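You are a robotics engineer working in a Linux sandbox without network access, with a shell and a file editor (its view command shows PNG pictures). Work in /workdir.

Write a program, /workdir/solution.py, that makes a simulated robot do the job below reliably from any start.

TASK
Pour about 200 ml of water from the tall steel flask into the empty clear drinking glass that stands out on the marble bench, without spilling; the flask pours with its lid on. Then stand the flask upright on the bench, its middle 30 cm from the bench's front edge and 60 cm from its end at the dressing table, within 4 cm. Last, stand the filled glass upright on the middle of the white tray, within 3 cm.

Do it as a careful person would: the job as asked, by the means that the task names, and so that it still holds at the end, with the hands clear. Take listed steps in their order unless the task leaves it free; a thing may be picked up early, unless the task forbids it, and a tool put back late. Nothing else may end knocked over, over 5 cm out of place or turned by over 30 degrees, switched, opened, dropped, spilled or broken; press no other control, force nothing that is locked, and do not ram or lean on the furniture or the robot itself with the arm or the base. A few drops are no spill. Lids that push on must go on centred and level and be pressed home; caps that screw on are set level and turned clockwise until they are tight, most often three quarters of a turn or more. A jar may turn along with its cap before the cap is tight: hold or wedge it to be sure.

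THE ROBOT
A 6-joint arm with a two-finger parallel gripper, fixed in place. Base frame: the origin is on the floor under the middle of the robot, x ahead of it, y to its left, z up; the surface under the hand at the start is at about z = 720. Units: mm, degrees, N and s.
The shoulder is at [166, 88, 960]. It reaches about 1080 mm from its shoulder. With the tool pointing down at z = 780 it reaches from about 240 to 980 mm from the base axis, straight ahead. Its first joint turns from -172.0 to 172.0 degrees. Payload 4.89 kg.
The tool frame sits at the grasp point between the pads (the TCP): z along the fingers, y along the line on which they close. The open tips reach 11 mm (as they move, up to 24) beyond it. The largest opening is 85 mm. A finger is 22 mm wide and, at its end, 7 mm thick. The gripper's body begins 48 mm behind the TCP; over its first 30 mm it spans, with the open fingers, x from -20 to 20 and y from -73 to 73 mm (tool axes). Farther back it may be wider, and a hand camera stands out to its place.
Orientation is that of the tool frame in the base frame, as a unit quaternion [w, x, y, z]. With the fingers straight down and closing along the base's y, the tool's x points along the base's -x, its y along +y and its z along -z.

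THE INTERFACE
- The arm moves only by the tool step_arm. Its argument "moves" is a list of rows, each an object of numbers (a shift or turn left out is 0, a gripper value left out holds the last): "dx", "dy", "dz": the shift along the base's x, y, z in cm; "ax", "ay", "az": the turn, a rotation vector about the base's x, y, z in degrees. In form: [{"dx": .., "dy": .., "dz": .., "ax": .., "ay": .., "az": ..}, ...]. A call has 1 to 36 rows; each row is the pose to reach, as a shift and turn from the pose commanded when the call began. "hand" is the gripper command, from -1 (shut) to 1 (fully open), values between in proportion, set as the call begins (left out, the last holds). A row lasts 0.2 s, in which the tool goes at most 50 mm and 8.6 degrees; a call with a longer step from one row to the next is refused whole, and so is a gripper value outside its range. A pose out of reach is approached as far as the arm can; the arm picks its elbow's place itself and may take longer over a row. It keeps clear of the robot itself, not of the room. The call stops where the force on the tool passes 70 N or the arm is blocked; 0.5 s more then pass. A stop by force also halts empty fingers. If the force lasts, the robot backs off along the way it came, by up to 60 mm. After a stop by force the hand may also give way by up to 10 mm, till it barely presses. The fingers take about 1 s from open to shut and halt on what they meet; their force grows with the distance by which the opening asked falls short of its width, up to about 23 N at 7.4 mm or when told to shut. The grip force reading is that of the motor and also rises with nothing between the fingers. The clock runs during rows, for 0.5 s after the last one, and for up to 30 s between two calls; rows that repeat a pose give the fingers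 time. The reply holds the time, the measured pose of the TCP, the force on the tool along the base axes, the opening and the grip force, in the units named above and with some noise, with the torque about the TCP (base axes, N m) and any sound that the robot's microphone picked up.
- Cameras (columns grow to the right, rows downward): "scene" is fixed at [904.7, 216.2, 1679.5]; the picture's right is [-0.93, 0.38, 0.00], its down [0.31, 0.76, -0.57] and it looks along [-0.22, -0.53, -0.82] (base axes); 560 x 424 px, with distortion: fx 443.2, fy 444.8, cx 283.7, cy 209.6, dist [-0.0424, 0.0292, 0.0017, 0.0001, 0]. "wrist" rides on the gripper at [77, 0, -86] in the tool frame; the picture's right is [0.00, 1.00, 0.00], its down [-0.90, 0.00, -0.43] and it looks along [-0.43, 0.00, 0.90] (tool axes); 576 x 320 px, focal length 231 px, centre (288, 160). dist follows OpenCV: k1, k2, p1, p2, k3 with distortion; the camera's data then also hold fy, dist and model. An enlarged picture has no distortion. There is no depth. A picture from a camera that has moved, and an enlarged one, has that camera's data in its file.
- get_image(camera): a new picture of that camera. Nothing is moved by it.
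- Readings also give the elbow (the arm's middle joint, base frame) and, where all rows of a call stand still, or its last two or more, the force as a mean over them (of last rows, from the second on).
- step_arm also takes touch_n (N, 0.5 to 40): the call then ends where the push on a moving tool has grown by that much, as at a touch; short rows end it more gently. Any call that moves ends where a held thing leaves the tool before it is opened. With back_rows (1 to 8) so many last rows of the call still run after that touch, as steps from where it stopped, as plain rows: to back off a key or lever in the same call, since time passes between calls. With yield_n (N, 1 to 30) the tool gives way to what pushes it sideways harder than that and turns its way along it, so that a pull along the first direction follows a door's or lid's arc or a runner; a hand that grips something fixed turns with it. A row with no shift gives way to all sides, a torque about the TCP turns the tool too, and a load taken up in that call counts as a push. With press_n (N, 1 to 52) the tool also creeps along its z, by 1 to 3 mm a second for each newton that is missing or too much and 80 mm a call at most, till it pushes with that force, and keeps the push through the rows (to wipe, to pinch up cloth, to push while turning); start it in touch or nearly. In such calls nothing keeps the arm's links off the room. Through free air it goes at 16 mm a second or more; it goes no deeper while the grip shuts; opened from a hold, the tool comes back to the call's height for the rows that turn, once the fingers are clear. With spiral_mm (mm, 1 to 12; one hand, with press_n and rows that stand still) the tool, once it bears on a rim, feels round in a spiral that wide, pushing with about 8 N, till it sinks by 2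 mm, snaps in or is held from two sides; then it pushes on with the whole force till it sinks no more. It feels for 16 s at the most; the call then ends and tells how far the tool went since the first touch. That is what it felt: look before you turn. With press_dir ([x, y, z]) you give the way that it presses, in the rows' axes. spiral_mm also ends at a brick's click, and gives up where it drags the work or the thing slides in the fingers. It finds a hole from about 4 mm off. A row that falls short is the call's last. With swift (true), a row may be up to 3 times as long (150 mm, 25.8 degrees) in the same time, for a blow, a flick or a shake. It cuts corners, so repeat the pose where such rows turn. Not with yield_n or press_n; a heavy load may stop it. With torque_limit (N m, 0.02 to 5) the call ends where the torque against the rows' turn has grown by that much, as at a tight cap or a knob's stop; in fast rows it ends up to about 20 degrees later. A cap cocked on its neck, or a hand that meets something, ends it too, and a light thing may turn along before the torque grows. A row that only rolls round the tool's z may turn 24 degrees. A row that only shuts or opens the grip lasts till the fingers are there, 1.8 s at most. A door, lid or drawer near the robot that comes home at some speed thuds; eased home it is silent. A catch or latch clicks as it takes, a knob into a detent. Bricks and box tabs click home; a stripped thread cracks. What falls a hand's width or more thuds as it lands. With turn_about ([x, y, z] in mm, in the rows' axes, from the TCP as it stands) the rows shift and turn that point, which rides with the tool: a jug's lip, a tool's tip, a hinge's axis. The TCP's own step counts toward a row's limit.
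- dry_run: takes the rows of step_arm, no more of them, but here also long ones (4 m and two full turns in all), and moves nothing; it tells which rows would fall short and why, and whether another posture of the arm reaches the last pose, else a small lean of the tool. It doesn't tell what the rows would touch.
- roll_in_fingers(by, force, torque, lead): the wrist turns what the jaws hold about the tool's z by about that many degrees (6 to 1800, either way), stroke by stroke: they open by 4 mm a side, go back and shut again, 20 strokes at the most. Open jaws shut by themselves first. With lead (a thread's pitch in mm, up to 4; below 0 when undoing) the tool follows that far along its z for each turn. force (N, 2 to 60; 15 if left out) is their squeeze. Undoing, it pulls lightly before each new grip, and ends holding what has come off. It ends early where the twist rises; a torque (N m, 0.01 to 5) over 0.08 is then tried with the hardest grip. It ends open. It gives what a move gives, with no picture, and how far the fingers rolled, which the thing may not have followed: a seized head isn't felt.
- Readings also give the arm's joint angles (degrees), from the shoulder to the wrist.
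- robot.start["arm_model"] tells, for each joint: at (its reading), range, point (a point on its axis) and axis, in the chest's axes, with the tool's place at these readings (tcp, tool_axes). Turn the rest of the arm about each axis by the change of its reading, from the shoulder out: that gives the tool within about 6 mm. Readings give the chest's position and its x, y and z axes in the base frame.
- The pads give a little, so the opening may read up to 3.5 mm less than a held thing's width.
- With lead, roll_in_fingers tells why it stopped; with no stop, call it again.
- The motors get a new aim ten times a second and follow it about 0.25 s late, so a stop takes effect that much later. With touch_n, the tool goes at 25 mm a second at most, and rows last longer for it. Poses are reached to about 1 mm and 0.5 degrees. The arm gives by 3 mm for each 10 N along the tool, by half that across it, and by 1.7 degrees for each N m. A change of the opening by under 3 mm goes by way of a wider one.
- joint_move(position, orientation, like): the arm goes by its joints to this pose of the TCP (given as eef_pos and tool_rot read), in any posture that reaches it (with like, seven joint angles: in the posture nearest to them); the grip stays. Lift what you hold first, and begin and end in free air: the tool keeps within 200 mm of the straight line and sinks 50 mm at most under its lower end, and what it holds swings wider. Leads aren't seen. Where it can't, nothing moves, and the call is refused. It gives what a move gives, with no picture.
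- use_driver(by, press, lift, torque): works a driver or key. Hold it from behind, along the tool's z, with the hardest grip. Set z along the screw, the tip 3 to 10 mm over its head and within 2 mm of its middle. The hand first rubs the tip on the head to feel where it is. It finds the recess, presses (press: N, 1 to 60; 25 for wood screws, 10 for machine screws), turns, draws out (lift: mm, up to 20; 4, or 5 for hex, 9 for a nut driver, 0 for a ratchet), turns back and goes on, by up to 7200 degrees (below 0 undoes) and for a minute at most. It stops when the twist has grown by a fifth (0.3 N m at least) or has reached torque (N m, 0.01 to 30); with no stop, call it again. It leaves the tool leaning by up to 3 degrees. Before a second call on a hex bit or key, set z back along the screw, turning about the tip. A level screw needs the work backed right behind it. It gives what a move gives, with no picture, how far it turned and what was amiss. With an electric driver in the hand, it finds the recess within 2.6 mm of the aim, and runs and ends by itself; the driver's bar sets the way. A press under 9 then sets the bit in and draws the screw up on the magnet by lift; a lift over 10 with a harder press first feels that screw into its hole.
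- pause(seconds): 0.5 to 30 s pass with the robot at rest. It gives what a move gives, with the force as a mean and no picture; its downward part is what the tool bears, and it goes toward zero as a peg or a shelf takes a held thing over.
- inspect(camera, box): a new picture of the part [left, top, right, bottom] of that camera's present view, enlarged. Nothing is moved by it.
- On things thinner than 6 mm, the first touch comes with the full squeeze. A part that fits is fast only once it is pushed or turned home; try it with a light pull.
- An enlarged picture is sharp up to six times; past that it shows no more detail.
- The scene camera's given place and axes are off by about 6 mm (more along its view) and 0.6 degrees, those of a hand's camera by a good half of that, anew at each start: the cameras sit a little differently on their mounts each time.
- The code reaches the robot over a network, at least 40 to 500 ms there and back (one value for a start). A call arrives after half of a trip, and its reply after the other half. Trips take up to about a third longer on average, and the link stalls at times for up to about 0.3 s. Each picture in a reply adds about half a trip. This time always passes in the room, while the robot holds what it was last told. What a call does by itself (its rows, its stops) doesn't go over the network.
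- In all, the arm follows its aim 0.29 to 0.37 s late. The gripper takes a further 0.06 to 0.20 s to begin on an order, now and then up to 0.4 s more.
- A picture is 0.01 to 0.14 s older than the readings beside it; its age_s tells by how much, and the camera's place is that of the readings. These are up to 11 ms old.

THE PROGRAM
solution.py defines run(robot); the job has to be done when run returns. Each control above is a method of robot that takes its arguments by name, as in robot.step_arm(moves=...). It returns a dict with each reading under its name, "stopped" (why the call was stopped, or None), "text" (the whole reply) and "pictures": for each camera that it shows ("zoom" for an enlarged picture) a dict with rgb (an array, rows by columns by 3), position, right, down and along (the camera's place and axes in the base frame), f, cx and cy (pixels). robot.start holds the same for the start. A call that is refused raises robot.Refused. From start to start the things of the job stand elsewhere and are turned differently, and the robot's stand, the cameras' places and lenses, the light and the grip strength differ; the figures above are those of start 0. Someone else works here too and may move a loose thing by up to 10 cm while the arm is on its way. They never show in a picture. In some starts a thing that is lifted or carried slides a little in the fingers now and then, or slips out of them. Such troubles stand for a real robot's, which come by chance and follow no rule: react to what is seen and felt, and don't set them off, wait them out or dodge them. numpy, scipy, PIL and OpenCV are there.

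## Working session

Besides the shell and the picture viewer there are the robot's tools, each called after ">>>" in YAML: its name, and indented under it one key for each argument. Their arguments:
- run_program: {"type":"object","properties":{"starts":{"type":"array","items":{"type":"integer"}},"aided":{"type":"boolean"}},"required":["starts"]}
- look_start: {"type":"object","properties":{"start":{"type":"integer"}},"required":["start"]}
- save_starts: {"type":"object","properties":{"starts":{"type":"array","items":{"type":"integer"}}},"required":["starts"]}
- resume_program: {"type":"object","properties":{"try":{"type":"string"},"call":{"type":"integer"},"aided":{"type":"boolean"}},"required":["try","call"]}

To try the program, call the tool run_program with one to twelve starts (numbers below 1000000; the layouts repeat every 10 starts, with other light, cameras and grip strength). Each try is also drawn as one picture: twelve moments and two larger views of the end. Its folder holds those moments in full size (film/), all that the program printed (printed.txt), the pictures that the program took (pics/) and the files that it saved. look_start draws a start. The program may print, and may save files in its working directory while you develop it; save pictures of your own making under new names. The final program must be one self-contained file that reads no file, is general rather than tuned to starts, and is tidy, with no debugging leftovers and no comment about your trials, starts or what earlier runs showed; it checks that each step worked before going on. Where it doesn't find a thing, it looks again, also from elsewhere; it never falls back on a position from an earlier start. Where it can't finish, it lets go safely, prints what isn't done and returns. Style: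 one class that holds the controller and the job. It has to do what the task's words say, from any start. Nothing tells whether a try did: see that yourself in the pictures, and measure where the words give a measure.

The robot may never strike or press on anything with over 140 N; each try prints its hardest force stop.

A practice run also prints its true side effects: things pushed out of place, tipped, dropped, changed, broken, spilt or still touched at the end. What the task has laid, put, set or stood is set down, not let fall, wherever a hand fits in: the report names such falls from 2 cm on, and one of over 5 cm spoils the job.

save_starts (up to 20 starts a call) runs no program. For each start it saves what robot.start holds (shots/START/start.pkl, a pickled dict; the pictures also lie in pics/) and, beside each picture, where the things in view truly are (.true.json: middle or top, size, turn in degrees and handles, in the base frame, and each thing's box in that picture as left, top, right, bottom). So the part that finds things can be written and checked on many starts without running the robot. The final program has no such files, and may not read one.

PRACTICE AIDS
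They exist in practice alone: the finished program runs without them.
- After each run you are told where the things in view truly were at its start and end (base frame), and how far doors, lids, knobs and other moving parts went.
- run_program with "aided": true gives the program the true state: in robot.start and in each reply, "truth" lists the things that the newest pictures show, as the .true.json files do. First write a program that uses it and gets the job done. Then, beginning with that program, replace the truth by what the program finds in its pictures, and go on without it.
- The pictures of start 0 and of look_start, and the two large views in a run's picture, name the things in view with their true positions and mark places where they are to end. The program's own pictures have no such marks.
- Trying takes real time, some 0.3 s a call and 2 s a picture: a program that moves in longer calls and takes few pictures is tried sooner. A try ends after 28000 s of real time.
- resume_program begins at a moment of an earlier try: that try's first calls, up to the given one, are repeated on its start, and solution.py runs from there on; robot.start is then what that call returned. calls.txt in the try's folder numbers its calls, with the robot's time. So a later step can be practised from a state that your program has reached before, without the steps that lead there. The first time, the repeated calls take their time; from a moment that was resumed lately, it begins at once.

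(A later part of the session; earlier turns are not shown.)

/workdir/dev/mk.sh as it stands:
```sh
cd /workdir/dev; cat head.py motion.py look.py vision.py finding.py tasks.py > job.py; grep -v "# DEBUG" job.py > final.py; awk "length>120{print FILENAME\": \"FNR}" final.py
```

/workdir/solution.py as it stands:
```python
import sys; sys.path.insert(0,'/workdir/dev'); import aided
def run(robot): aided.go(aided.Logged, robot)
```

```bash
cd /workdir/dev; sh mk.sh; wc -l final.py; cp final.py /workdir/solution.py; python -c "import ast;ast.parse(open('/workdir/solution.py').read())"; ls /workdir/runs | tail -15; cat err.py
```

```text
1218 final.py
048_start97
048_start98
048_start99
049_start93
050_start300
050_start301
050_start302
050_start303
050_start304
050_start305
050_start306
050_start307
050_start308
050_start309
050_start93
import numpy as np,sys
# flask x y yaw, bench x y yaw, glass x y, tray x y
def hd(a): a=np.radians(a); return np.array([np.cos(a),np.sin(a)])
for l in sys.stdin:
    n,fx,fy,fa,bx,by,ba,gx,gy,tx,ty=map(float,l.split()); x,y=hd(ba),hd(ba+90); goal=np.array([bx,by])-5*x-90*y
    m=np.array([fx,fy]); print(int(n),'flask box middle %.0f, axis %.0f mm; glass %.0f mm'%(np.linalg.norm(m-goal),np.linalg.norm(m-15.3*hd(fa)-goal),np.hypot(gx-tx,gy-ty)))
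```

```bash
cd /workdir/runs; for d in 050_*; do echo "== $d"; grep -E "still_there False|STOP|rror|not done|slid" $d/log.txt | head -8; done
```

```text
== 050_start300
#123 t360 step_arm 27 {'touch_n': np.float64(9.48)} p [518.0, -456.9, 933.5] F [1.5, -0.5, -2.4] M [0.08, 0.18, -0.13] w 76.0 q5 -48 q6 93 STOP stopped in row 26: the force on the tool changed by as much as was ask 
#170 t451 step_arm 27 {'touch_n': np.float64(2.376)} p [1024.7, -336.1, 797.4] F [0.0, 0.6, -2.5] M [-0.02, -0.06, -0.01] w 64.1 q5 -107 q6 -1 STOP stopped in row 22: the force on the tool changed by as much as was ask 
== 050_start301
#114 t338 step_arm 27 {'touch_n': np.float64(9.384)} p [456.5, -542.4, 940.6] F [-3.2, -0.2, -3.9] M [-0.23, 0.38, 0.17] w 83.9 q5 -66 q6 95 STOP stopped in row 22: the force on the tool changed by as much as was ask 
#159 t425 step_arm 27 {'touch_n': np.float64(2.388)} p [878.7, -300.8, 788.9] F [0.2, 0.6, -3.3] M [0.0, -0.03, 0.0] w 63.5 q5 -91 q6 0 STOP stopped in row 22: the force on the tool changed by as much as was ask 
== 050_start302
#111 t334 step_arm 27 {'touch_n': np.float64(9.606)} p [407.7, -421.6, 933.6] F [-2.4, -1.8, -4.7] M [-0.11, 0.46, 0.1] w 75.0 q5 -100 q6 91 STOP stopped in row 25: the force on the tool changed by as much as was ask 
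#186 t486 step_arm 27 {'touch_n': np.float64(2.388)} p [837.7, -260.9, 787.7] F [-0.1, -0.4, -3.1] M [-0.04, -0.01, 0.0] w 63.8 q5 -119 q6 9 STOP stopped in row 21: the force on the tool changed by as much as was ask 
== 050_start303
#83 t267 step_arm 27 {'touch_n': np.float64(9.324)} p [515.0, -529.8, 933.8] F [-0.3, -1.9, -3.0] M [0.05, 0.05, 0.01] w 75.5 q5 -45 q6 91 STOP stopped in row 25: the force on the tool changed by as much as was ask 
#135 t369 step_arm 27 {'touch_n': np.float64(2.4539999999999997)} p [1000.1, -433.0, 798.7] F [0.5, -0.6, -1.8] M [-0.01, -0.08, -0.01] w 64.7 q5 -100 q6 -1 STOP stopped in row 22: the force on the tool changed by as much as was ask 
== 050_start304
#99 t331 step_arm 27 {'touch_n': np.float64(9.528)} p [603.9, -464.5, 932.2] F [0.0, -1.2, -3.2] M [0.11, -0.06, -0.02] w 75.2 q5 -31 q6 89 STOP stopped in row 27: the force on the tool changed by as much as was ask 
#151 t443 step_arm 27 {'touch_n': np.float64(2.328)} p [908.0, 70.1, 789.3] F [1.2, 0.3, -3.1] M [0.06, -0.03, 0.01] w 63.6 q5 -98 q6 1 STOP stopped in row 21: the force on the tool changed by as much as was ask 
== 050_start305
#113 t350 step_arm 27 {'touch_n': np.float64(9.558)} p [438.1, -283.4, 933.6] F [-3.2, 1.5, -3.4] M [0.09, 0.39, 0.0] w 75.1 q5 66 q6 -90 STOP stopped in row 25: the force on the tool changed by as much as was ask 
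#161 t451 step_arm 27 {'touch_n': np.float64(2.316)} p [821.4, 74.4, 799.6] F [-0.6, 0.3, -3.6] M [0.01, 0.01, 0.0] w 64.7 q5 -113 q6 0 STOP stopped in row 21: the force on the tool changed by as much as was ask 
== 050_start306
#135 t378 step_arm 27 {'touch_n': np.float64(9.546)} p [516.7, -456.7, 932.1] F [0.4, -2.5, -2.8] M [-0.2, 0.23, 0.02] w 75.2 q5 -48 q6 89 STOP stopped in row 27: the force on the tool changed by as much as was ask 
#180 t464 step_arm 27 {'touch_n': np.float64(2.334)} p [933.4, -272.9, 789.7] F [0.4, 0.1, -3.2] M [0.03, -0.06, -0.02] w 63.9 q5 -121 q6 9 STOP stopped in row 21: the force on the tool changed by as much as was ask 
<< still_there False
== 050_start307
#31 t64 step_arm 22 {'touch_n': 2.0} p [768.0, -306.7, 932.8] F [0.0, -0.7, -0.7] M [-0.04, -0.01, -0.02] w 55.2 q5 10 q6 -90 STOP stopped in row 22: the force on the tool changed by as much as was ask 
#99 t320 step_arm 27 {'touch_n': np.float64(9.342)} p [623.2, -196.8, 934.8] F [2.4, -0.4, -3.5] M [0.09, 0.12, 0.03] w 75.2 q5 -119 q6 -93 STOP stopped in row 25: the force on the tool changed by as much as was ask 
#154 t428 step_arm 27 {'touch_n': np.float64(2.334)} p [908.6, 173.9, 788.1] F [0.1, 0.7, -3.2] M [0.05, -0.02, 0.0] w 64.9 q5 -119 q6 10 STOP stopped in row 22: the force on the tool changed by as much as was ask 
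== 050_start308
#99 t325 step_arm 27 {'touch_n': np.float64(9.48)} p [460.4, -547.8, 933.6] F [0.0, -2.8, -4.3] M [-0.24, 0.45, -0.03] w 75.7 q5 -66 q6 94 STOP stopped in row 26: the force on the tool changed by as much as was ask 
#142 t420 step_arm 27 {'touch_n': np.float64(2.4839999999999995)} p [944.9, -241.4, 787.6] F [0.9, -0.9, -2.2] M [0.0, 0.0, 0.03] w 64.4 q5 -72 q6 -5 STOP stopped in row 22: the force on the tool changed by as much as was ask 
== 050_start309
#31 t78 step_arm 22 {'touch_n': 2.0} p [847.3, 268.2, 932.1] F [-0.4, 0.6, -0.9] M [-0.01, -0.02, 0.03] w 55.4 q5 -60 q6 -90 STOP stopped in row 22: the force on the tool changed by as much as was ask 
#99 t356 step_arm 27 {'touch_n': np.float64(9.468)} p [747.0, 154.7, 932.1] F [-1.9, 1.9, -6.4] M [0.43, 0.4, -0.08] w 75.0 q5 -48 q6 -89 STOP stopped in row 26: the force on the tool changed by as much as was ask 
#148 t471 step_arm 27 {'touch_n': np.float64(2.244)} p [699.3, 556.9, 787.5] F [-0.6, -1.2, -4.1] M [0.03, -0.01, 0.01] w 63.8 q5 -79 q6 -3 STOP stopped in row 22: the force on the tool changed by as much as was ask 
== 050_start93
#98 t343 step_arm 27 {'touch_n': np.float64(9.564)} p [515.0, -528.4, 933.1] F [1.0, -1.5, -3.0] M [0.09, 0.11, -0.1] w 75.1 q5 -45 q6 91 STOP stopped in row 25: the force on the tool changed by as much as was ask 
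#146 t440 step_arm 27 {'touch_n': np.float64(2.358)} p [997.8, -432.2, 798.0] F [0.4, -0.6, -1.9] M [-0.05, -0.02, -0.01] w 65.5 q5 -100 q6 -1 STOP stopped in row 22: the force on the tool changed by as much as was ask 
```

>>> run_program:
  starts: [100,101,102,103,104,105,106,107,108,109]

```text
start 100: the program ran to its end; ended at 488 s after 188 calls; force stops 0; side effects: none; picture: runs/051_start100/film.png
truly, at the start (base frame, mm): steel flask middle [631.0, -515.0, 866.0], turned 167.0 degrees; drinking glass middle [739.0, -122.0, 786.0], turned -9.0 degrees; marble bench top [605.0, -456.0, 720.0], turned -135.0 degrees; white tray middle [1027.0, -339.0, 729.0], turned -152.0 degrees
truly, at the end (base frame, mm): steel flask middle [537.0, -404.0, 866.0], turned -119.0 degrees; drinking glass middle [1026.0, -339.0, 790.0], turned -29.0 degrees; marble bench top [605.0, -456.0, 720.0], turned -135.0 degrees; white tray middle [1027.0, -339.0, 729.0], turned -152.0 degrees; flask lid middle [544.0, -390.0, 1012.0], turned -119.0 degrees
Done: 194 ml poured, the flask at its place, the glass on the tray.

start 101: the program ran to its end; ended at 479 s after 180 calls; force stops 0; side effects: none; picture: runs/051_start101/film.png
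truly, at the start (base frame, mm): steel flask middle [605.0, -434.0, 866.0], turned 165.0 degrees; drinking glass middle [698.0, -145.0, 786.0], turned 58.0 degrees; marble bench top [569.0, -562.0, 720.0], turned -135.0 degrees; white tray middle [879.0, -300.0, 729.0], turned -134.0 degrees; flask lid middle [620.0, -438.0, 1012.0], turned 165.0 degrees
truly, at the end (base frame, mm): steel flask middle [495.0, -502.0, 866.0], turned -134.0 degrees; drinking glass middle [879.0, -302.0, 790.0], turned 48.0 degrees; marble bench top [569.0, -562.0, 720.0], turned -135.0 degrees; white tray middle [879.0, -300.0, 729.0], turned -134.0 degrees; flask lid middle [505.0, -491.0, 1012.0], turned -134.0 degrees
Done: 209 ml poured, the flask at its place, the glass on the tray.

start 102: the program ran to its end; ended at 459 s after 175 calls; force stops 0; side effects: none; picture: runs/051_start102/film.png
truly, at the start (base frame, mm): steel flask middle [533.0, -567.0, 866.0], turned 136.0 degrees; drinking glass middle [629.0, -124.0, 786.0], turned -145.0 degrees; marble bench top [534.0, -456.0, 720.0], turned -135.0 degrees; white tray middle [838.0, -262.0, 729.0], turned 31.0 degrees; flask lid middle [544.0, -578.0, 1012.0], turned 136.0 degrees
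truly, at the end (base frame, mm): steel flask middle [463.0, -386.0, 866.0], turned -154.0 degrees; drinking glass middle [837.0, -263.0, 790.0], turned -155.0 degrees; marble bench top [534.0, -456.0, 720.0], turned -135.0 degrees; white tray middle [838.0, -262.0, 729.0], turned 31.0 degrees; flask lid middle [477.0, -379.0, 1012.0], turned -154.0 degrees
Done: 185 ml poured, the flask at its place, the glass on the tray.

start 103: the program ran to its end; ended at 498 s after 171 calls; force stops 0; side effects: none; picture: runs/051_start103/film.png
truly, at the start (base frame, mm): steel flask middle [636.0, -682.0, 866.0], turned -170.0 degrees; drinking glass middle [660.0, -290.0, 786.0], turned 6.0 degrees; marble bench top [605.0, -527.0, 720.0], turned -135.0 degrees; white tray middle [998.0, -433.0, 729.0], turned -150.0 degrees
truly, at the end (base frame, mm): steel flask middle [534.0, -463.0, 866.0], turned -113.0 degrees; drinking glass middle [996.0, -434.0, 790.0], turned 23.0 degrees; marble bench top [605.0, -527.0, 720.0], turned -135.0 degrees; white tray middle [998.0, -433.0, 729.0], turned -150.0 degrees; flask lid middle [540.0, -449.0, 1012.0], turned -113.0 degrees
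Done: 217 ml poured, the flask at its place, the glass on the tray.

start 104: the program ran to its end; ended at 417 s after 161 calls; force stops 0; side effects: none; picture: runs/051_start104/film.png
truly, at the start (base frame, mm): steel flask middle [828.0, -388.0, 866.0], turned -124.0 degrees; drinking glass middle [530.0, -164.0, 786.0], turned 93.0 degrees; marble bench top [700.0, -395.0, 720.0], turned -90.0 degrees; white tray middle [907.0, 67.0, 729.0], turned -10.0 degrees
truly, at the end (base frame, mm): steel flask middle [604.0, -398.0, 866.0], turned -96.0 degrees; drinking glass middle [907.0, 69.0, 790.0], turned 133.0 degrees; marble bench top [700.0, -395.0, 720.0], turned -90.0 degrees; white tray middle [907.0, 67.0, 729.0], turned -10.0 degrees
Done: 192 ml poured, the flask at its place, the glass on the tray.

start 105: the program ran to its end; ended at 478 s after 186 calls; force stops 0; side effects: none; picture: runs/051_start105/film.png
truly, at the start (base frame, mm): steel flask middle [871.0, -251.0, 866.0], turned 156.0 degrees; drinking glass middle [478.0, -28.0, 786.0], turned 171.0 degrees; marble bench top [600.0, -295.0, 720.0], turned -90.0 degrees; white tray middle [821.0, 78.0, 729.0], turned -147.0 degrees
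truly, at the end (base frame, mm): steel flask middle [513.0, -285.0, 866.0], turned 35.0 degrees; drinking glass middle [819.0, 77.0, 790.0], turned 81.0 degrees; marble bench top [600.0, -295.0, 720.0], turned -90.0 degrees; white tray middle [821.0, 78.0, 729.0], turned -147.0 degrees; flask lid middle [500.0, -294.0, 1012.0], turned 35.0 degrees
Done: 215 ml poured, the flask at its place, the glass on the tray.

start 106: the program ran to its end; ended at 574 s after 224 calls; force stops 0; side effects: none; picture: runs/051_start106/film.png
truly, at the start (base frame, mm): steel flask middle [824.0, -569.0, 866.0], turned -75.0 degrees; drinking glass middle [660.0, -117.0, 786.0], turned 101.0 degrees; marble bench top [605.0, -456.0, 720.0], turned -135.0 degrees; white tray middle [933.0, -270.0, 729.0], turned -131.0 degrees
truly, at the end (base frame, mm): steel flask middle [536.0, -395.0, 866.0], turned -115.0 degrees; drinking glass middle [933.0, -271.0, 790.0], turned 68.0 degrees; marble bench top [605.0, -456.0, 720.0], turned -135.0 degrees; white tray middle [933.0, -270.0, 729.0], turned -131.0 degrees; flask lid middle [542.0, -381.0, 1012.0], turned -115.0 degrees
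Done: 193 ml poured, the flask at its place, the glass on the tray.

start 107: the program ran to its end; ended at 509 s after 175 calls; force stops 0; side effects: none; picture: runs/051_start107/film.png
truly, at the start (base frame, mm): steel flask middle [809.0, -357.0, 866.0], turned 138.0 degrees; drinking glass middle [507.0, 8.0, 786.0], turned 13.0 degrees; marble bench top [650.0, -245.0, 720.0], turned -90.0 degrees; white tray middle [910.0, 171.0, 729.0], turned -62.0 degrees; flask lid middle [821.0, -367.0, 1012.0], turned 138.0 degrees
truly, at the end (base frame, mm): steel flask middle [547.0, -238.0, 866.0], turned 178.0 degrees; drinking glass middle [909.0, 170.0, 790.0], turned 23.0 degrees; marble bench top [650.0, -245.0, 720.0], turned -90.0 degrees; white tray middle [910.0, 171.0, 729.0], turned -62.0 degrees; flask lid middle [562.0, -238.0, 1012.0], turned 178.0 degrees
Done: 211 ml poured, the flask at its place, the glass on the tray.

start 108: the program ran to its end; ended at 474 s after 163 calls; force stops 0; side effects: none; picture: runs/051_start108/film.png
truly, at the start (base frame, mm): steel flask middle [473.0, -631.0, 866.0], turned -119.0 degrees; drinking glass middle [671.0, -227.0, 786.0], turned 104.0 degrees; marble bench top [569.0, -562.0, 720.0], turned -135.0 degrees; white tray middle [945.0, -237.0, 729.0], turned -134.0 degrees; flask lid middle [481.0, -618.0, 1012.0], turned -119.0 degrees
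truly, at the end (base frame, mm): steel flask middle [500.0, -501.0, 866.0], turned -138.0 degrees; drinking glass middle [945.0, -238.0, 790.0], turned 104.0 degrees; marble bench top [569.0, -562.0, 720.0], turned -135.0 degrees; white tray middle [945.0, -237.0, 729.0], turned -134.0 degrees
Done: 212 ml poured, the flask at its place, the glass on the tray.

start 109: the program ran to its end; ended at 464 s after 170 calls; force stops 0; side effects: none; picture: runs/051_start109/film.png
truly, at the start (base frame, mm): steel flask middle [879.0, 212.0, 866.0], turned 125.0 degrees; drinking glass middle [607.0, 185.0, 786.0], turned 94.0 degrees; marble bench top [845.0, 145.0, 720.0], turned -45.0 degrees; white tray middle [700.0, 557.0, 729.0], turned -83.0 degrees; flask lid middle [887.0, 199.0, 1012.0], turned 125.0 degrees
truly, at the end (base frame, mm): steel flask middle [772.0, 95.0, 866.0], turned 118.0 degrees; drinking glass middle [699.0, 556.0, 790.0], turned 96.0 degrees; marble bench top [845.0, 145.0, 720.0], turned -45.0 degrees; white tray middle [700.0, 557.0, 729.0], turned -83.0 degrees
Done: 194 ml poured, the flask at its place, the glass on the tray.
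```

```bash
cd /workdir/dev; python err.py <<E
100 537 -404 -119 605 -456 -135 1026 -339 1027 -339
101 495 -502 -134 569 -562 -135 879 -302 879 -300
102 463 -386 -154 534 -456 -135 837 -263 838 -262
103 534 -463 -113 605 -527 -135 996 -434 998 -433
104 604 -398 -96 700 -395 -90 907 69 907 67
105 513 -285 35 600 -295 -90 819 77 821 78
106 536 -395 -115 605 -456 -135 933 -271 933 -270
107 547 -238 178 650 -245 -90 909 170 910 171
108 500 -501 -138 569 -562 -135 945 -238 945 -237
109 772 95 118 845 145 -45 699 556 700 557
E
ls /workdir/runs/051_start106; cat /workdir/runs/051_start106/printed.txt
```

```text
100 flask box middle 17, axis 2 mm; glass 1 mm
101 flask box middle 16, axis 5 mm; glass 2 mm
102 flask box middle 11, axis 10 mm; glass 1 mm
103 flask box middle 11, axis 12 mm; glass 2 mm
104 flask box middle 10, axis 8 mm; glass 2 mm
105 flask box middle 6, axis 10 mm; glass 2 mm
106 flask box middle 11, axis 8 mm; glass 1 mm
107 flask box middle 13, axis 3 mm; glass 1 mm
108 flask box middle 11, axis 5 mm; glass 1 mm
109 flask box middle 12, axis 4 mm; glass 1 mm
calls.txt
film
film.png
pics
printed.txt
solution.py
Done: 193 ml poured, the flask at its place, the glass on the tray.
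```

View /workdir/runs/051_start106/film.png

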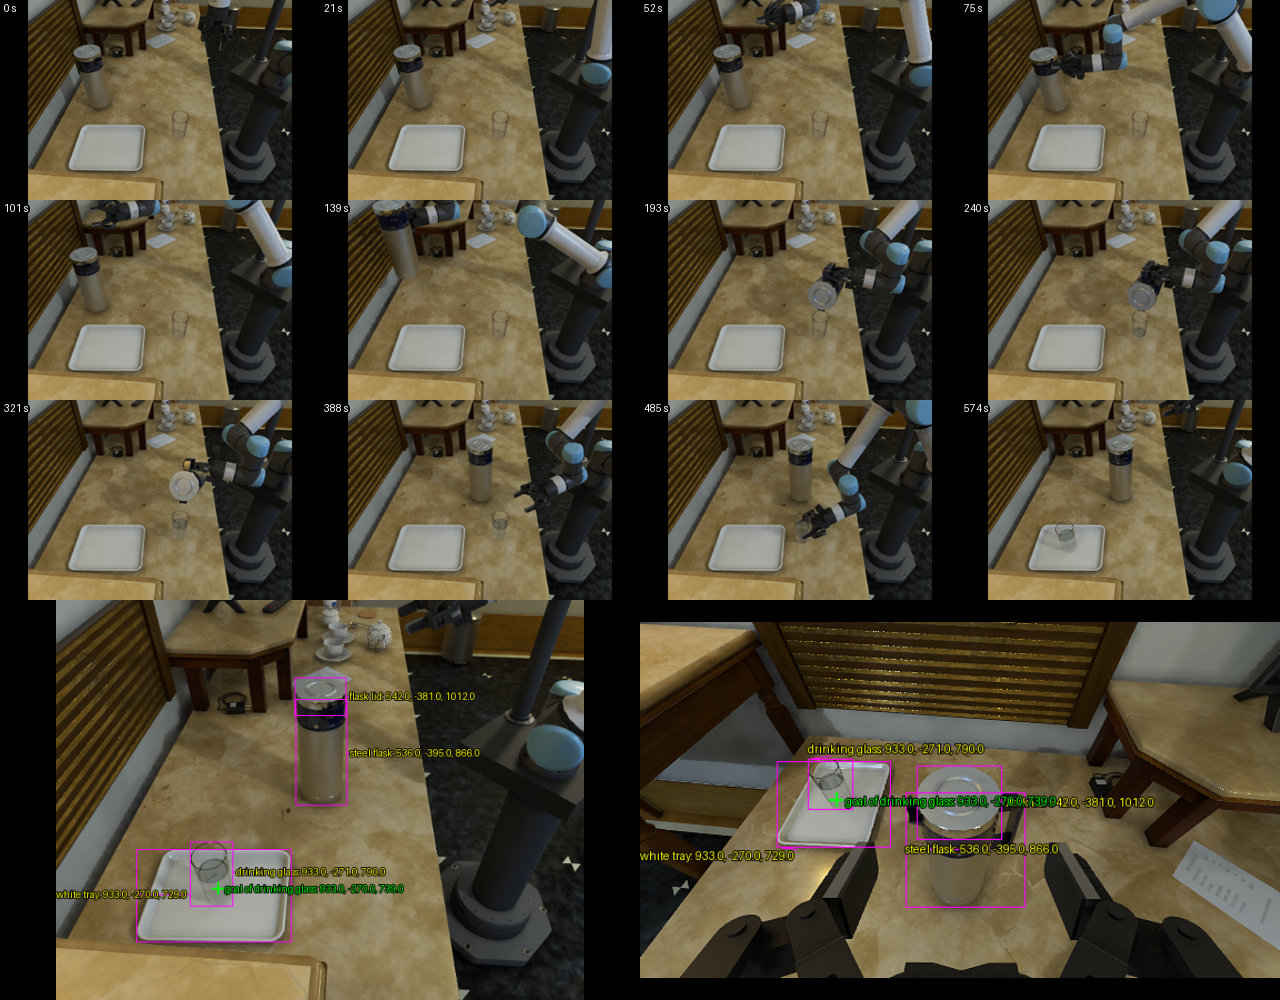

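>>> run_program:
  starts: [110,111,112,113,114,115,116,117,118,119,120,121]

```text
start 110: the program ran to its end; ended at 583 s after 200 calls; force stops 0; side effects: none; picture: runs/052_start110/film.png
truly, at the start (base frame, mm): steel flask middle [631.0, -515.0, 866.0], turned 167.0 degrees; drinking glass middle [739.0, -122.0, 786.0], turned -9.0 degrees; marble bench top [605.0, -456.0, 720.0], turned -135.0 degrees; white tray middle [1027.0, -339.0, 729.0], turned -152.0 degrees; flask lid middle [646.0, -519.0, 1012.0], turned 167.0 degrees
truly, at the end (base frame, mm): steel flask middle [539.0, -403.0, 866.0], turned -117.0 degrees; drinking glass middle [1024.0, -338.0, 790.0], turned -28.0 degrees; marble bench top [605.0, -456.0, 720.0], turned -135.0 degrees; white tray middle [1027.0, -339.0, 729.0], turned -152.0 degrees; flask lid middle [546.0, -390.0, 1012.0], turned -117.0 degrees
Done: 185 ml poured, the flask at its place, the glass on the tray.

start 111: the program ran to its end; ended at 444 s after 171 calls; force stops 0; side effects: none; picture: runs/052_start111/film.png
truly, at the start (base frame, mm): steel flask middle [604.0, -434.0, 866.0], turned 165.0 degrees; drinking glass middle [698.0, -145.0, 786.0], turned 58.0 degrees; marble bench top [569.0, -562.0, 720.0], turned -135.0 degrees; white tray middle [879.0, -301.0, 729.0], turned -134.0 degrees; flask lid middle [619.0, -438.0, 1012.0], turned 165.0 degrees
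truly, at the end (base frame, mm): steel flask middle [500.0, -499.0, 866.0], turned -135.0 degrees; drinking glass middle [880.0, -300.0, 790.0], turned 48.0 degrees; marble bench top [569.0, -562.0, 720.0], turned -135.0 degrees; white tray middle [879.0, -301.0, 729.0], turned -134.0 degrees; flask lid middle [511.0, -488.0, 1012.0], turned -135.0 degrees
Done: 204 ml poured, the flask at its place, the glass on the tray.

start 112: the program ran to its end; ended at 527 s after 187 calls; force stops 0; side effects: none; picture: runs/052_start112/film.png
truly, at the start (base frame, mm): steel flask middle [533.0, -567.0, 866.0], turned 136.0 degrees; drinking glass middle [629.0, -124.0, 786.0], turned -145.0 degrees; marble bench top [534.0, -456.0, 720.0], turned -135.0 degrees; white tray middle [838.0, -262.0, 729.0], turned 31.0 degrees; flask lid middle [544.0, -578.0, 1012.0], turned 136.0 degrees
truly, at the end (base frame, mm): steel flask middle [462.0, -386.0, 866.0], turned -154.0 degrees; drinking glass middle [839.0, -264.0, 790.0], turned -154.0 degrees; marble bench top [534.0, -456.0, 720.0], turned -135.0 degrees; white tray middle [838.0, -262.0, 729.0], turned 31.0 degrees; flask lid middle [476.0, -379.0, 1012.0], turned -154.0 degrees
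Done: 190 ml poured, the flask at its place, the glass on the tray.

start 113: the program ran to its end; ended at 480 s after 161 calls; force stops 0; side effects: none; picture: runs/052_start113/film.png
truly, at the start (base frame, mm): steel flask middle [636.0, -682.0, 866.0], turned -170.0 degrees; drinking glass middle [660.0, -290.0, 786.0], turned 6.0 degrees; marble bench top [605.0, -527.0, 720.0], turned -135.0 degrees; white tray middle [998.0, -433.0, 729.0], turned -150.0 degrees
truly, at the end (base frame, mm): steel flask middle [536.0, -462.0, 866.0], turned -115.0 degrees; drinking glass middle [999.0, -431.0, 790.0], turned 21.0 degrees; marble bench top [605.0, -527.0, 720.0], turned -135.0 degrees; white tray middle [998.0, -433.0, 729.0], turned -150.0 degrees; flask lid middle [542.0, -448.0, 1012.0], turned -115.0 degrees
Done: 187 ml poured, the flask at its place, the glass on the tray.

start 114: the program ran to its end; ended at 395 s after 157 calls; force stops 0; side effects: none; picture: runs/052_start114/film.png
truly, at the start (base frame, mm): steel flask middle [828.0, -388.0, 866.0], turned -124.0 degrees; drinking glass middle [530.0, -164.0, 786.0], turned 93.0 degrees; marble bench top [700.0, -395.0, 720.0], turned -90.0 degrees; white tray middle [907.0, 67.0, 729.0], turned -10.0 degrees
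truly, at the end (base frame, mm): steel flask middle [611.0, -396.0, 866.0], turned -55.0 degrees; drinking glass middle [910.0, 68.0, 790.0], turned 136.0 degrees; white tray middle [907.0, 67.0, 729.0], turned -10.0 degrees
Done: 198 ml poured, the flask at its place, the glass on the tray.

start 115: the program ran to its end; ended at 538 s after 190 calls; force stops 0; side effects: none; picture: runs/052_start115/film.png
truly, at the start (base frame, mm): steel flask middle [871.0, -251.0, 866.0], turned 156.0 degrees; drinking glass middle [478.0, -28.0, 786.0], turned 171.0 degrees; marble bench top [600.0, -295.0, 720.0], turned -90.0 degrees; white tray middle [821.0, 78.0, 729.0], turned -147.0 degrees
truly, at the end (base frame, mm): steel flask middle [519.0, -274.0, 866.0], turned 34.0 degrees; drinking glass middle [820.0, 80.0, 790.0], turned 101.0 degrees; marble bench top [600.0, -295.0, 720.0], turned -90.0 degrees; white tray middle [821.0, 78.0, 729.0], turned -147.0 degrees; flask lid middle [506.0, -283.0, 1012.0], turned 34.0 degrees
Done: 199 ml poured, the flask at its place, the glass on the tray.

start 116: the program ran to its end; ended at 850 s after 340 calls; force stops 0; side effects: none; picture: runs/052_start116/film.png
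truly, at the start (base frame, mm): steel flask middle [824.0, -569.0, 866.0], turned -75.0 degrees; drinking glass middle [660.0, -117.0, 786.0], turned 101.0 degrees; marble bench top [605.0, -456.0, 720.0], turned -135.0 degrees; white tray middle [933.0, -270.0, 729.0], turned -131.0 degrees
truly, at the end (base frame, mm): steel flask middle [537.0, -393.0, 866.0], turned -117.0 degrees; drinking glass middle [933.0, -271.0, 790.0], turned 72.0 degrees; marble bench top [605.0, -456.0, 720.0], turned -135.0 degrees; white tray middle [933.0, -270.0, 729.0], turned -131.0 degrees; flask lid middle [544.0, -380.0, 1012.0], turned -117.0 degrees
Done: 185 ml poured, the flask at its place, the glass on the tray.

start 117: the program ran to its end; ended at 404 s after 159 calls; force stops 0; side effects: none; picture: runs/052_start117/film.png
truly, at the start (base frame, mm): steel flask middle [809.0, -357.0, 866.0], turned 138.0 degrees; drinking glass middle [507.0, 8.0, 786.0], turned 13.0 degrees; marble bench top [650.0, -245.0, 720.0], turned -90.0 degrees; white tray middle [910.0, 171.0, 729.0], turned -62.0 degrees; flask lid middle [821.0, -367.0, 1012.0], turned 138.0 degrees
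truly, at the end (base frame, mm): steel flask middle [569.0, -230.0, 866.0], turned 34.0 degrees; drinking glass middle [909.0, 173.0, 790.0], turned 24.0 degrees; marble bench top [650.0, -245.0, 720.0], turned -90.0 degrees; white tray middle [910.0, 171.0, 729.0], turned -62.0 degrees; flask lid middle [556.0, -238.0, 1012.0], turned 34.0 degrees
Done: 200 ml poured, the flask at its place, the glass on the tray.

start 118: the program ran to its end; ended at 371 s after 146 calls; force stops 0; side effects: none; picture: runs/052_start118/film.png
truly, at the start (base frame, mm): steel flask middle [473.0, -631.0, 866.0], turned -119.0 degrees; drinking glass middle [671.0, -227.0, 786.0], turned 104.0 degrees; marble bench top [569.0, -562.0, 720.0], turned -135.0 degrees; white tray middle [945.0, -237.0, 729.0], turned -134.0 degrees
truly, at the end (base frame, mm): steel flask middle [504.0, -498.0, 866.0], turned -115.0 degrees; drinking glass middle [945.0, -235.0, 790.0], turned 105.0 degrees; marble bench top [569.0, -562.0, 720.0], turned -135.0 degrees; white tray middle [945.0, -237.0, 729.0], turned -134.0 degrees
Done: 187 ml poured, the flask at its place, the glass on the tray.

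start 119: the program ran to its end; ended at 410 s after 158 calls; force stops 0; side effects: none; picture: runs/052_start119/film.png
truly, at the start (base frame, mm): steel flask middle [879.0, 211.0, 866.0], turned 124.0 degrees; drinking glass middle [607.0, 185.0, 786.0], turned 94.0 degrees; marble bench top [845.0, 145.0, 720.0], turned -45.0 degrees; white tray middle [700.0, 557.0, 729.0], turned -83.0 degrees
truly, at the end (base frame, mm): steel flask middle [769.0, 89.0, 866.0], turned 115.0 degrees; drinking glass middle [700.0, 556.0, 790.0], turned 94.0 degrees; white tray middle [700.0, 557.0, 729.0], turned -83.0 degrees
truly, parts that move: middle chest drawer slides from 0 (shut) to 343 (open) mm: 0 at the start, 0 to 0 on the way, 0 at the end
Done: 203 ml poured, the flask at its place, the glass on the tray.

start 120: the program ran to its end; ended at 512 s after 192 calls; force stops 0; side effects: none; picture: runs/052_start120/film.png
truly, at the start (base frame, mm): steel flask middle [631.0, -515.0, 866.0], turned 167.0 degrees; drinking glass middle [739.0, -122.0, 786.0], turned -9.0 degrees; marble bench top [605.0, -456.0, 720.0], turned -135.0 degrees; white tray middle [1027.0, -339.0, 729.0], turned -152.0 degrees; flask lid middle [646.0, -519.0, 1012.0], turned 167.0 degrees
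truly, at the end (base frame, mm): steel flask middle [536.0, -404.0, 866.0], turned -116.0 degrees; drinking glass middle [1024.0, -341.0, 790.0], turned -29.0 degrees; marble bench top [605.0, -456.0, 720.0], turned -135.0 degrees; white tray middle [1027.0, -339.0, 729.0], turned -152.0 degrees; flask lid middle [543.0, -390.0, 1012.0], turned -116.0 degrees
Done: 197 ml poured, the flask at its place, the glass on the tray.

start 121: the program ran to its end; ended at 517 s after 197 calls; force stops 0; side effects: none; picture: runs/052_start121/film.png
truly, at the start (base frame, mm): steel flask middle [605.0, -434.0, 866.0], turned 165.0 degrees; drinking glass middle [698.0, -145.0, 786.0], turned 58.0 degrees; marble bench top [569.0, -562.0, 720.0], turned -135.0 degrees; white tray middle [879.0, -300.0, 729.0], turned -134.0 degrees; flask lid middle [620.0, -438.0, 1012.0], turned 165.0 degrees
truly, at the end (base frame, mm): steel flask middle [498.0, -507.0, 866.0], turned -137.0 degrees; drinking glass middle [882.0, -299.0, 790.0], turned 49.0 degrees; white tray middle [879.0, -300.0, 729.0], turned -134.0 degrees; flask lid middle [510.0, -497.0, 1012.0], turned -137.0 degrees
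truly, parts that move: top chest drawer slides from 0 (shut) to 343 (open) mm: 0 at the start, 0 to 0 on the way, 0 at the end
Done: 189 ml poured, the flask at its place, the glass on the tray.
```

```bash
cd /workdir/dev; python err.py <<E
110 539 -403 -117 605 -456 -135 1024 -338 1027 -339
111 500 -499 -135 569 -562 -135 880 -300 879 -301
112 462 -386 -154 534 -456 -135 839 -264 838 -262
113 536 -462 -115 605 -527 -135 999 -431 998 -433
114 611 -396 -55 700 -395 -90 910 68 907 67
115 519 -274 34 600 -295 -90 820 80 821 78
116 537 -393 -117 605 -456 -135 933 -271 933 -270
117 569 -230 34 650 -245 -90 909 173 910 171
118 504 -498 -115 569 -562 -135 945 -235 945 -237
119 769 89 115 845 145 -45 700 556 700 557
120 536 -404 -116 605 -456 -135 1024 -341 1027 -339
121 498 -507 -137 569 -562 -135 882 -299 879 -300
E
cd /workdir/runs/052_start116; cut -c1-110 calls.txt | sed -n 125,340p | awk '{printf "%s | ", $0} NR%3==0{print ""}' | cut -c1-330
```

```text
110 flask box middle 15, axis 1 mm; glass 3 mm
111 flask box middle 10, axis 7 mm; glass 1 mm
112 flask box middle 12, axis 10 mm; glass 2 mm
113 flask box middle 9, axis 12 mm; glass 2 mm
114 flask box middle 6, axis 10 mm; glass 3 mm
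115 flask box middle 18, axis 8 mm; glass 2 mm
116 flask box middle 9, axis 10 mm; glass 1 mm
117 flask box middle 13, axis 4 mm; glass 2 mm
118 flask box middle 6, axis 11 mm; glass 2 mm
119 flask box middle 10, axis 10 mm; glass 1 mm
120 flask box middle 18, axis 3 mm; glass 4 mm
121 flask box middle 16, axis 2 mm; glass 3 mm
125 276.0 s step_arm | 126 277.6 s step_arm | 127 281.3 s step_arm | 
128 281.4 s get_image | 129 281.5 s inspect | 130 291.6 s step_arm | 
131 291.7 s get_image | 132 291.9 s inspect | 133 294.5 s step_arm | 
134 294.6 s get_image | 135 294.7 s inspect | 136 296.3 s step_arm | 
137 301.5 s step_arm | 138 307.3 s step_arm | 139 309.9 s step_arm | 
140 310.9 s step_arm | 141 312.5 s pause | 142 320.1 s step_arm | 
143 322.1 s step_arm | 144 325.4 s step_arm | 145 328.0 s step_arm | 
146 328.1 s get_image | 147 328.3 s inspect | 148 330.0 s step_arm | 
149 331.9 s step_arm | 150 334.5 s step_arm | 151 334.6 s get_image | 
152 334.8 s inspect | 153 339.4 s step_arm | 154 340.9 s step_arm | 
155 344.6 s step_arm | 156 344.7 s get_image | 157 344.9 s inspect | 
158 355.0 s step_arm | 159 355.1 s get_image | 160 355.3 s inspect | 
161 357.6 s step_arm | 162 357.6 s get_image | 163 357.8 s inspect | 
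164 359.8 s step_arm | 165 365.0 s step_arm | 166 371.9 s step_arm | 
167 374.9 s step_arm | 168 377.5 s pause | 169 379.1 s pause | 
170 381.5 s step_arm | 171 386.9 s step_arm | 172 388.5 s pause | 
173 391.5 s step_arm | 174 393.9 s step_arm | 175 395.4 s pause | 
176 396.4 s step_arm | 177 398.0 s pause | 178 399.0 s step_arm | 
179 400.6 s pause | 180 401.6 s step_arm | 181 403.2 s pause | 
182 404.2 s step_arm | 183 405.8 s pause | 184 413.4 s step_arm | 
185 415.4 s step_arm | 186 418.7 s step_arm | 187 421.3 s step_arm | 
188 421.4 s get_image | 189 421.6 s inspect | 190 423.2 s step_arm | 
191 425.2 s step_arm | 192 427.8 s step_arm | 193 427.9 s get_image | 
194 428.1 s inspect | 195 431.5 s step_arm | 196 433.1 s step_arm | 
197 436.7 s step_arm | 198 436.8 s get_image | 199 437.0 s inspect | 
200 447.0 s step_arm | 201 447.1 s get_image | 202 447.2 s inspect | 
203 449.9 s step_arm | 204 450.0 s get_image | 205 450.2 s inspect | 
206 451.9 s step_arm | 207 457.3 s step_arm | 208 464.3 s step_arm | 
209 467.2 s step_arm | 210 469.9 s pause | 211 472.9 s step_arm | 
212 477.8 s step_arm | 213 479.2 s step_arm | 214 479.3 s inspect | 
215 486.5 s step_arm | 216 490.1 s pause | 217 510.7 s pause | 
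218 510.8 s inspect | 219 515.9 s step_arm | 220 519.5 s pause | 
221 525.1 s pause | 222 525.2 s inspect | 223 526.7 s step_arm | 
224 530.3 s pause | 225 535.9 s pause | 226 536.0 s inspect | 
227 537.5 s step_arm | 228 541.1 s pause | 229 546.7 s pause | 
230 546.8 s inspect | 231 548.1 s step_arm | 232 551.7 s pause | 
233 557.4 s pause | 234 557.5 s inspect | 235 559.0 s step_arm | 
236 562.6 s pause | 237 568.2 s pause | 238 568.3 s inspect | 
239 569.6 s step_arm | 240 573.2 s pause | 241 578.8 s pause | 
242 578.9 s inspect | 243 580.4 s step_arm | 244 584.0 s pause | 
245 589.6 s pause | 246 589.7 s inspect | 247 591.2 s step_arm | 
248 594.8 s pause | 249 605.4 s pause | 250 605.5 s inspect | 
251 606.6 s step_arm | 252 610.2 s pause | 253 620.8 s pause | 
254 625.2 s step_arm | 255 628.8 s pause | 256 649.4 s pause | 
257 649.5 s inspect | 258 657.6 s step_arm | 259 661.2 s pause | 
260 671.8 s pause | 261 676.2 s step_arm | 262 679.8 s pause | 
263 700.4 s pause | 264 707.4 s step_arm | 265 708.9 s step_arm | 
266 711.9 s step_arm | 267 712.0 s get_image | 268 712.2 s inspect | 
269 720.5 s step_arm | 270 720.6 s get_image | 271 720.8 s inspect | 
272 722.7 s pause | 273 723.6 s step_arm | 274 729.5 s step_arm | 
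275 731.1 s pause | 276 733.7 s step_arm | 277 734.7 s step_arm | 
278 736.3 s pause | 279 743.9 s step_arm | 280 744.0 s get_image | 
281 744.1 s inspect | 282 745.0 s get_image | 283 745.2 s inspect | 
284 748.3 s step_arm | 285 750.3 s step_arm | 286 753.7 s step_arm | 
287 753.8 s get_image | 288 754.0 s inspect | 289 765.0 s step_arm | 
290 765.0 s get_image | 291 765.2 s inspect | 292 767.2 s step_arm | 
293 767.3 s get_image | 294 767.5 s inspect | 295 770.9 s step_arm | 
296 776.0 s step_arm | 297 778.8 s step_arm | 298 781.8 s step_arm | 
299 784.4 s pause | 300 786.0 s step_arm | 301 787.9 s step_arm | 
302 789.3 s step_arm | 303 791.3 s step_arm | 304 792.7 s step_arm | 
305 794.6 s step_arm | 306 796.0 s step_arm | 307 798.0 s step_arm | 
308 799.4 s step_arm | 309 801.4 s step_arm | 310 802.8 s step_arm | 
311 804.7 s step_arm | 312 806.1 s step_arm | 313 808.1 s step_arm | 
314 809.5 s step_arm | 315 811.5 s step_arm | 316 811.6 s get_image | 
317 811.8 s inspect | 318 813.5 s pause | 319 818.5 s step_arm | 
320 820.1 s pause | 321 821.1 s step_arm | 322 822.7 s pause | 
323 825.3 s step_arm | 324 826.2 s step_arm | 325 827.8 s pause | 
326 835.4 s step_arm | 327 838.0 s step_arm | 328 839.5 s step_arm | 
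329 842.1 s step_arm | 330 842.2 s get_image | 331 842.3 s inspect | 
332 844.0 s step_arm | 333 846.0 s step_arm | 334 848.5 s step_arm | 
335 848.6 s get_image | 336 848.8 s inspect | 337 849.1 s get_image | 
338 849.3 s inspect | 339 849.5 s get_image | 340 849.7 s inspect | 
```

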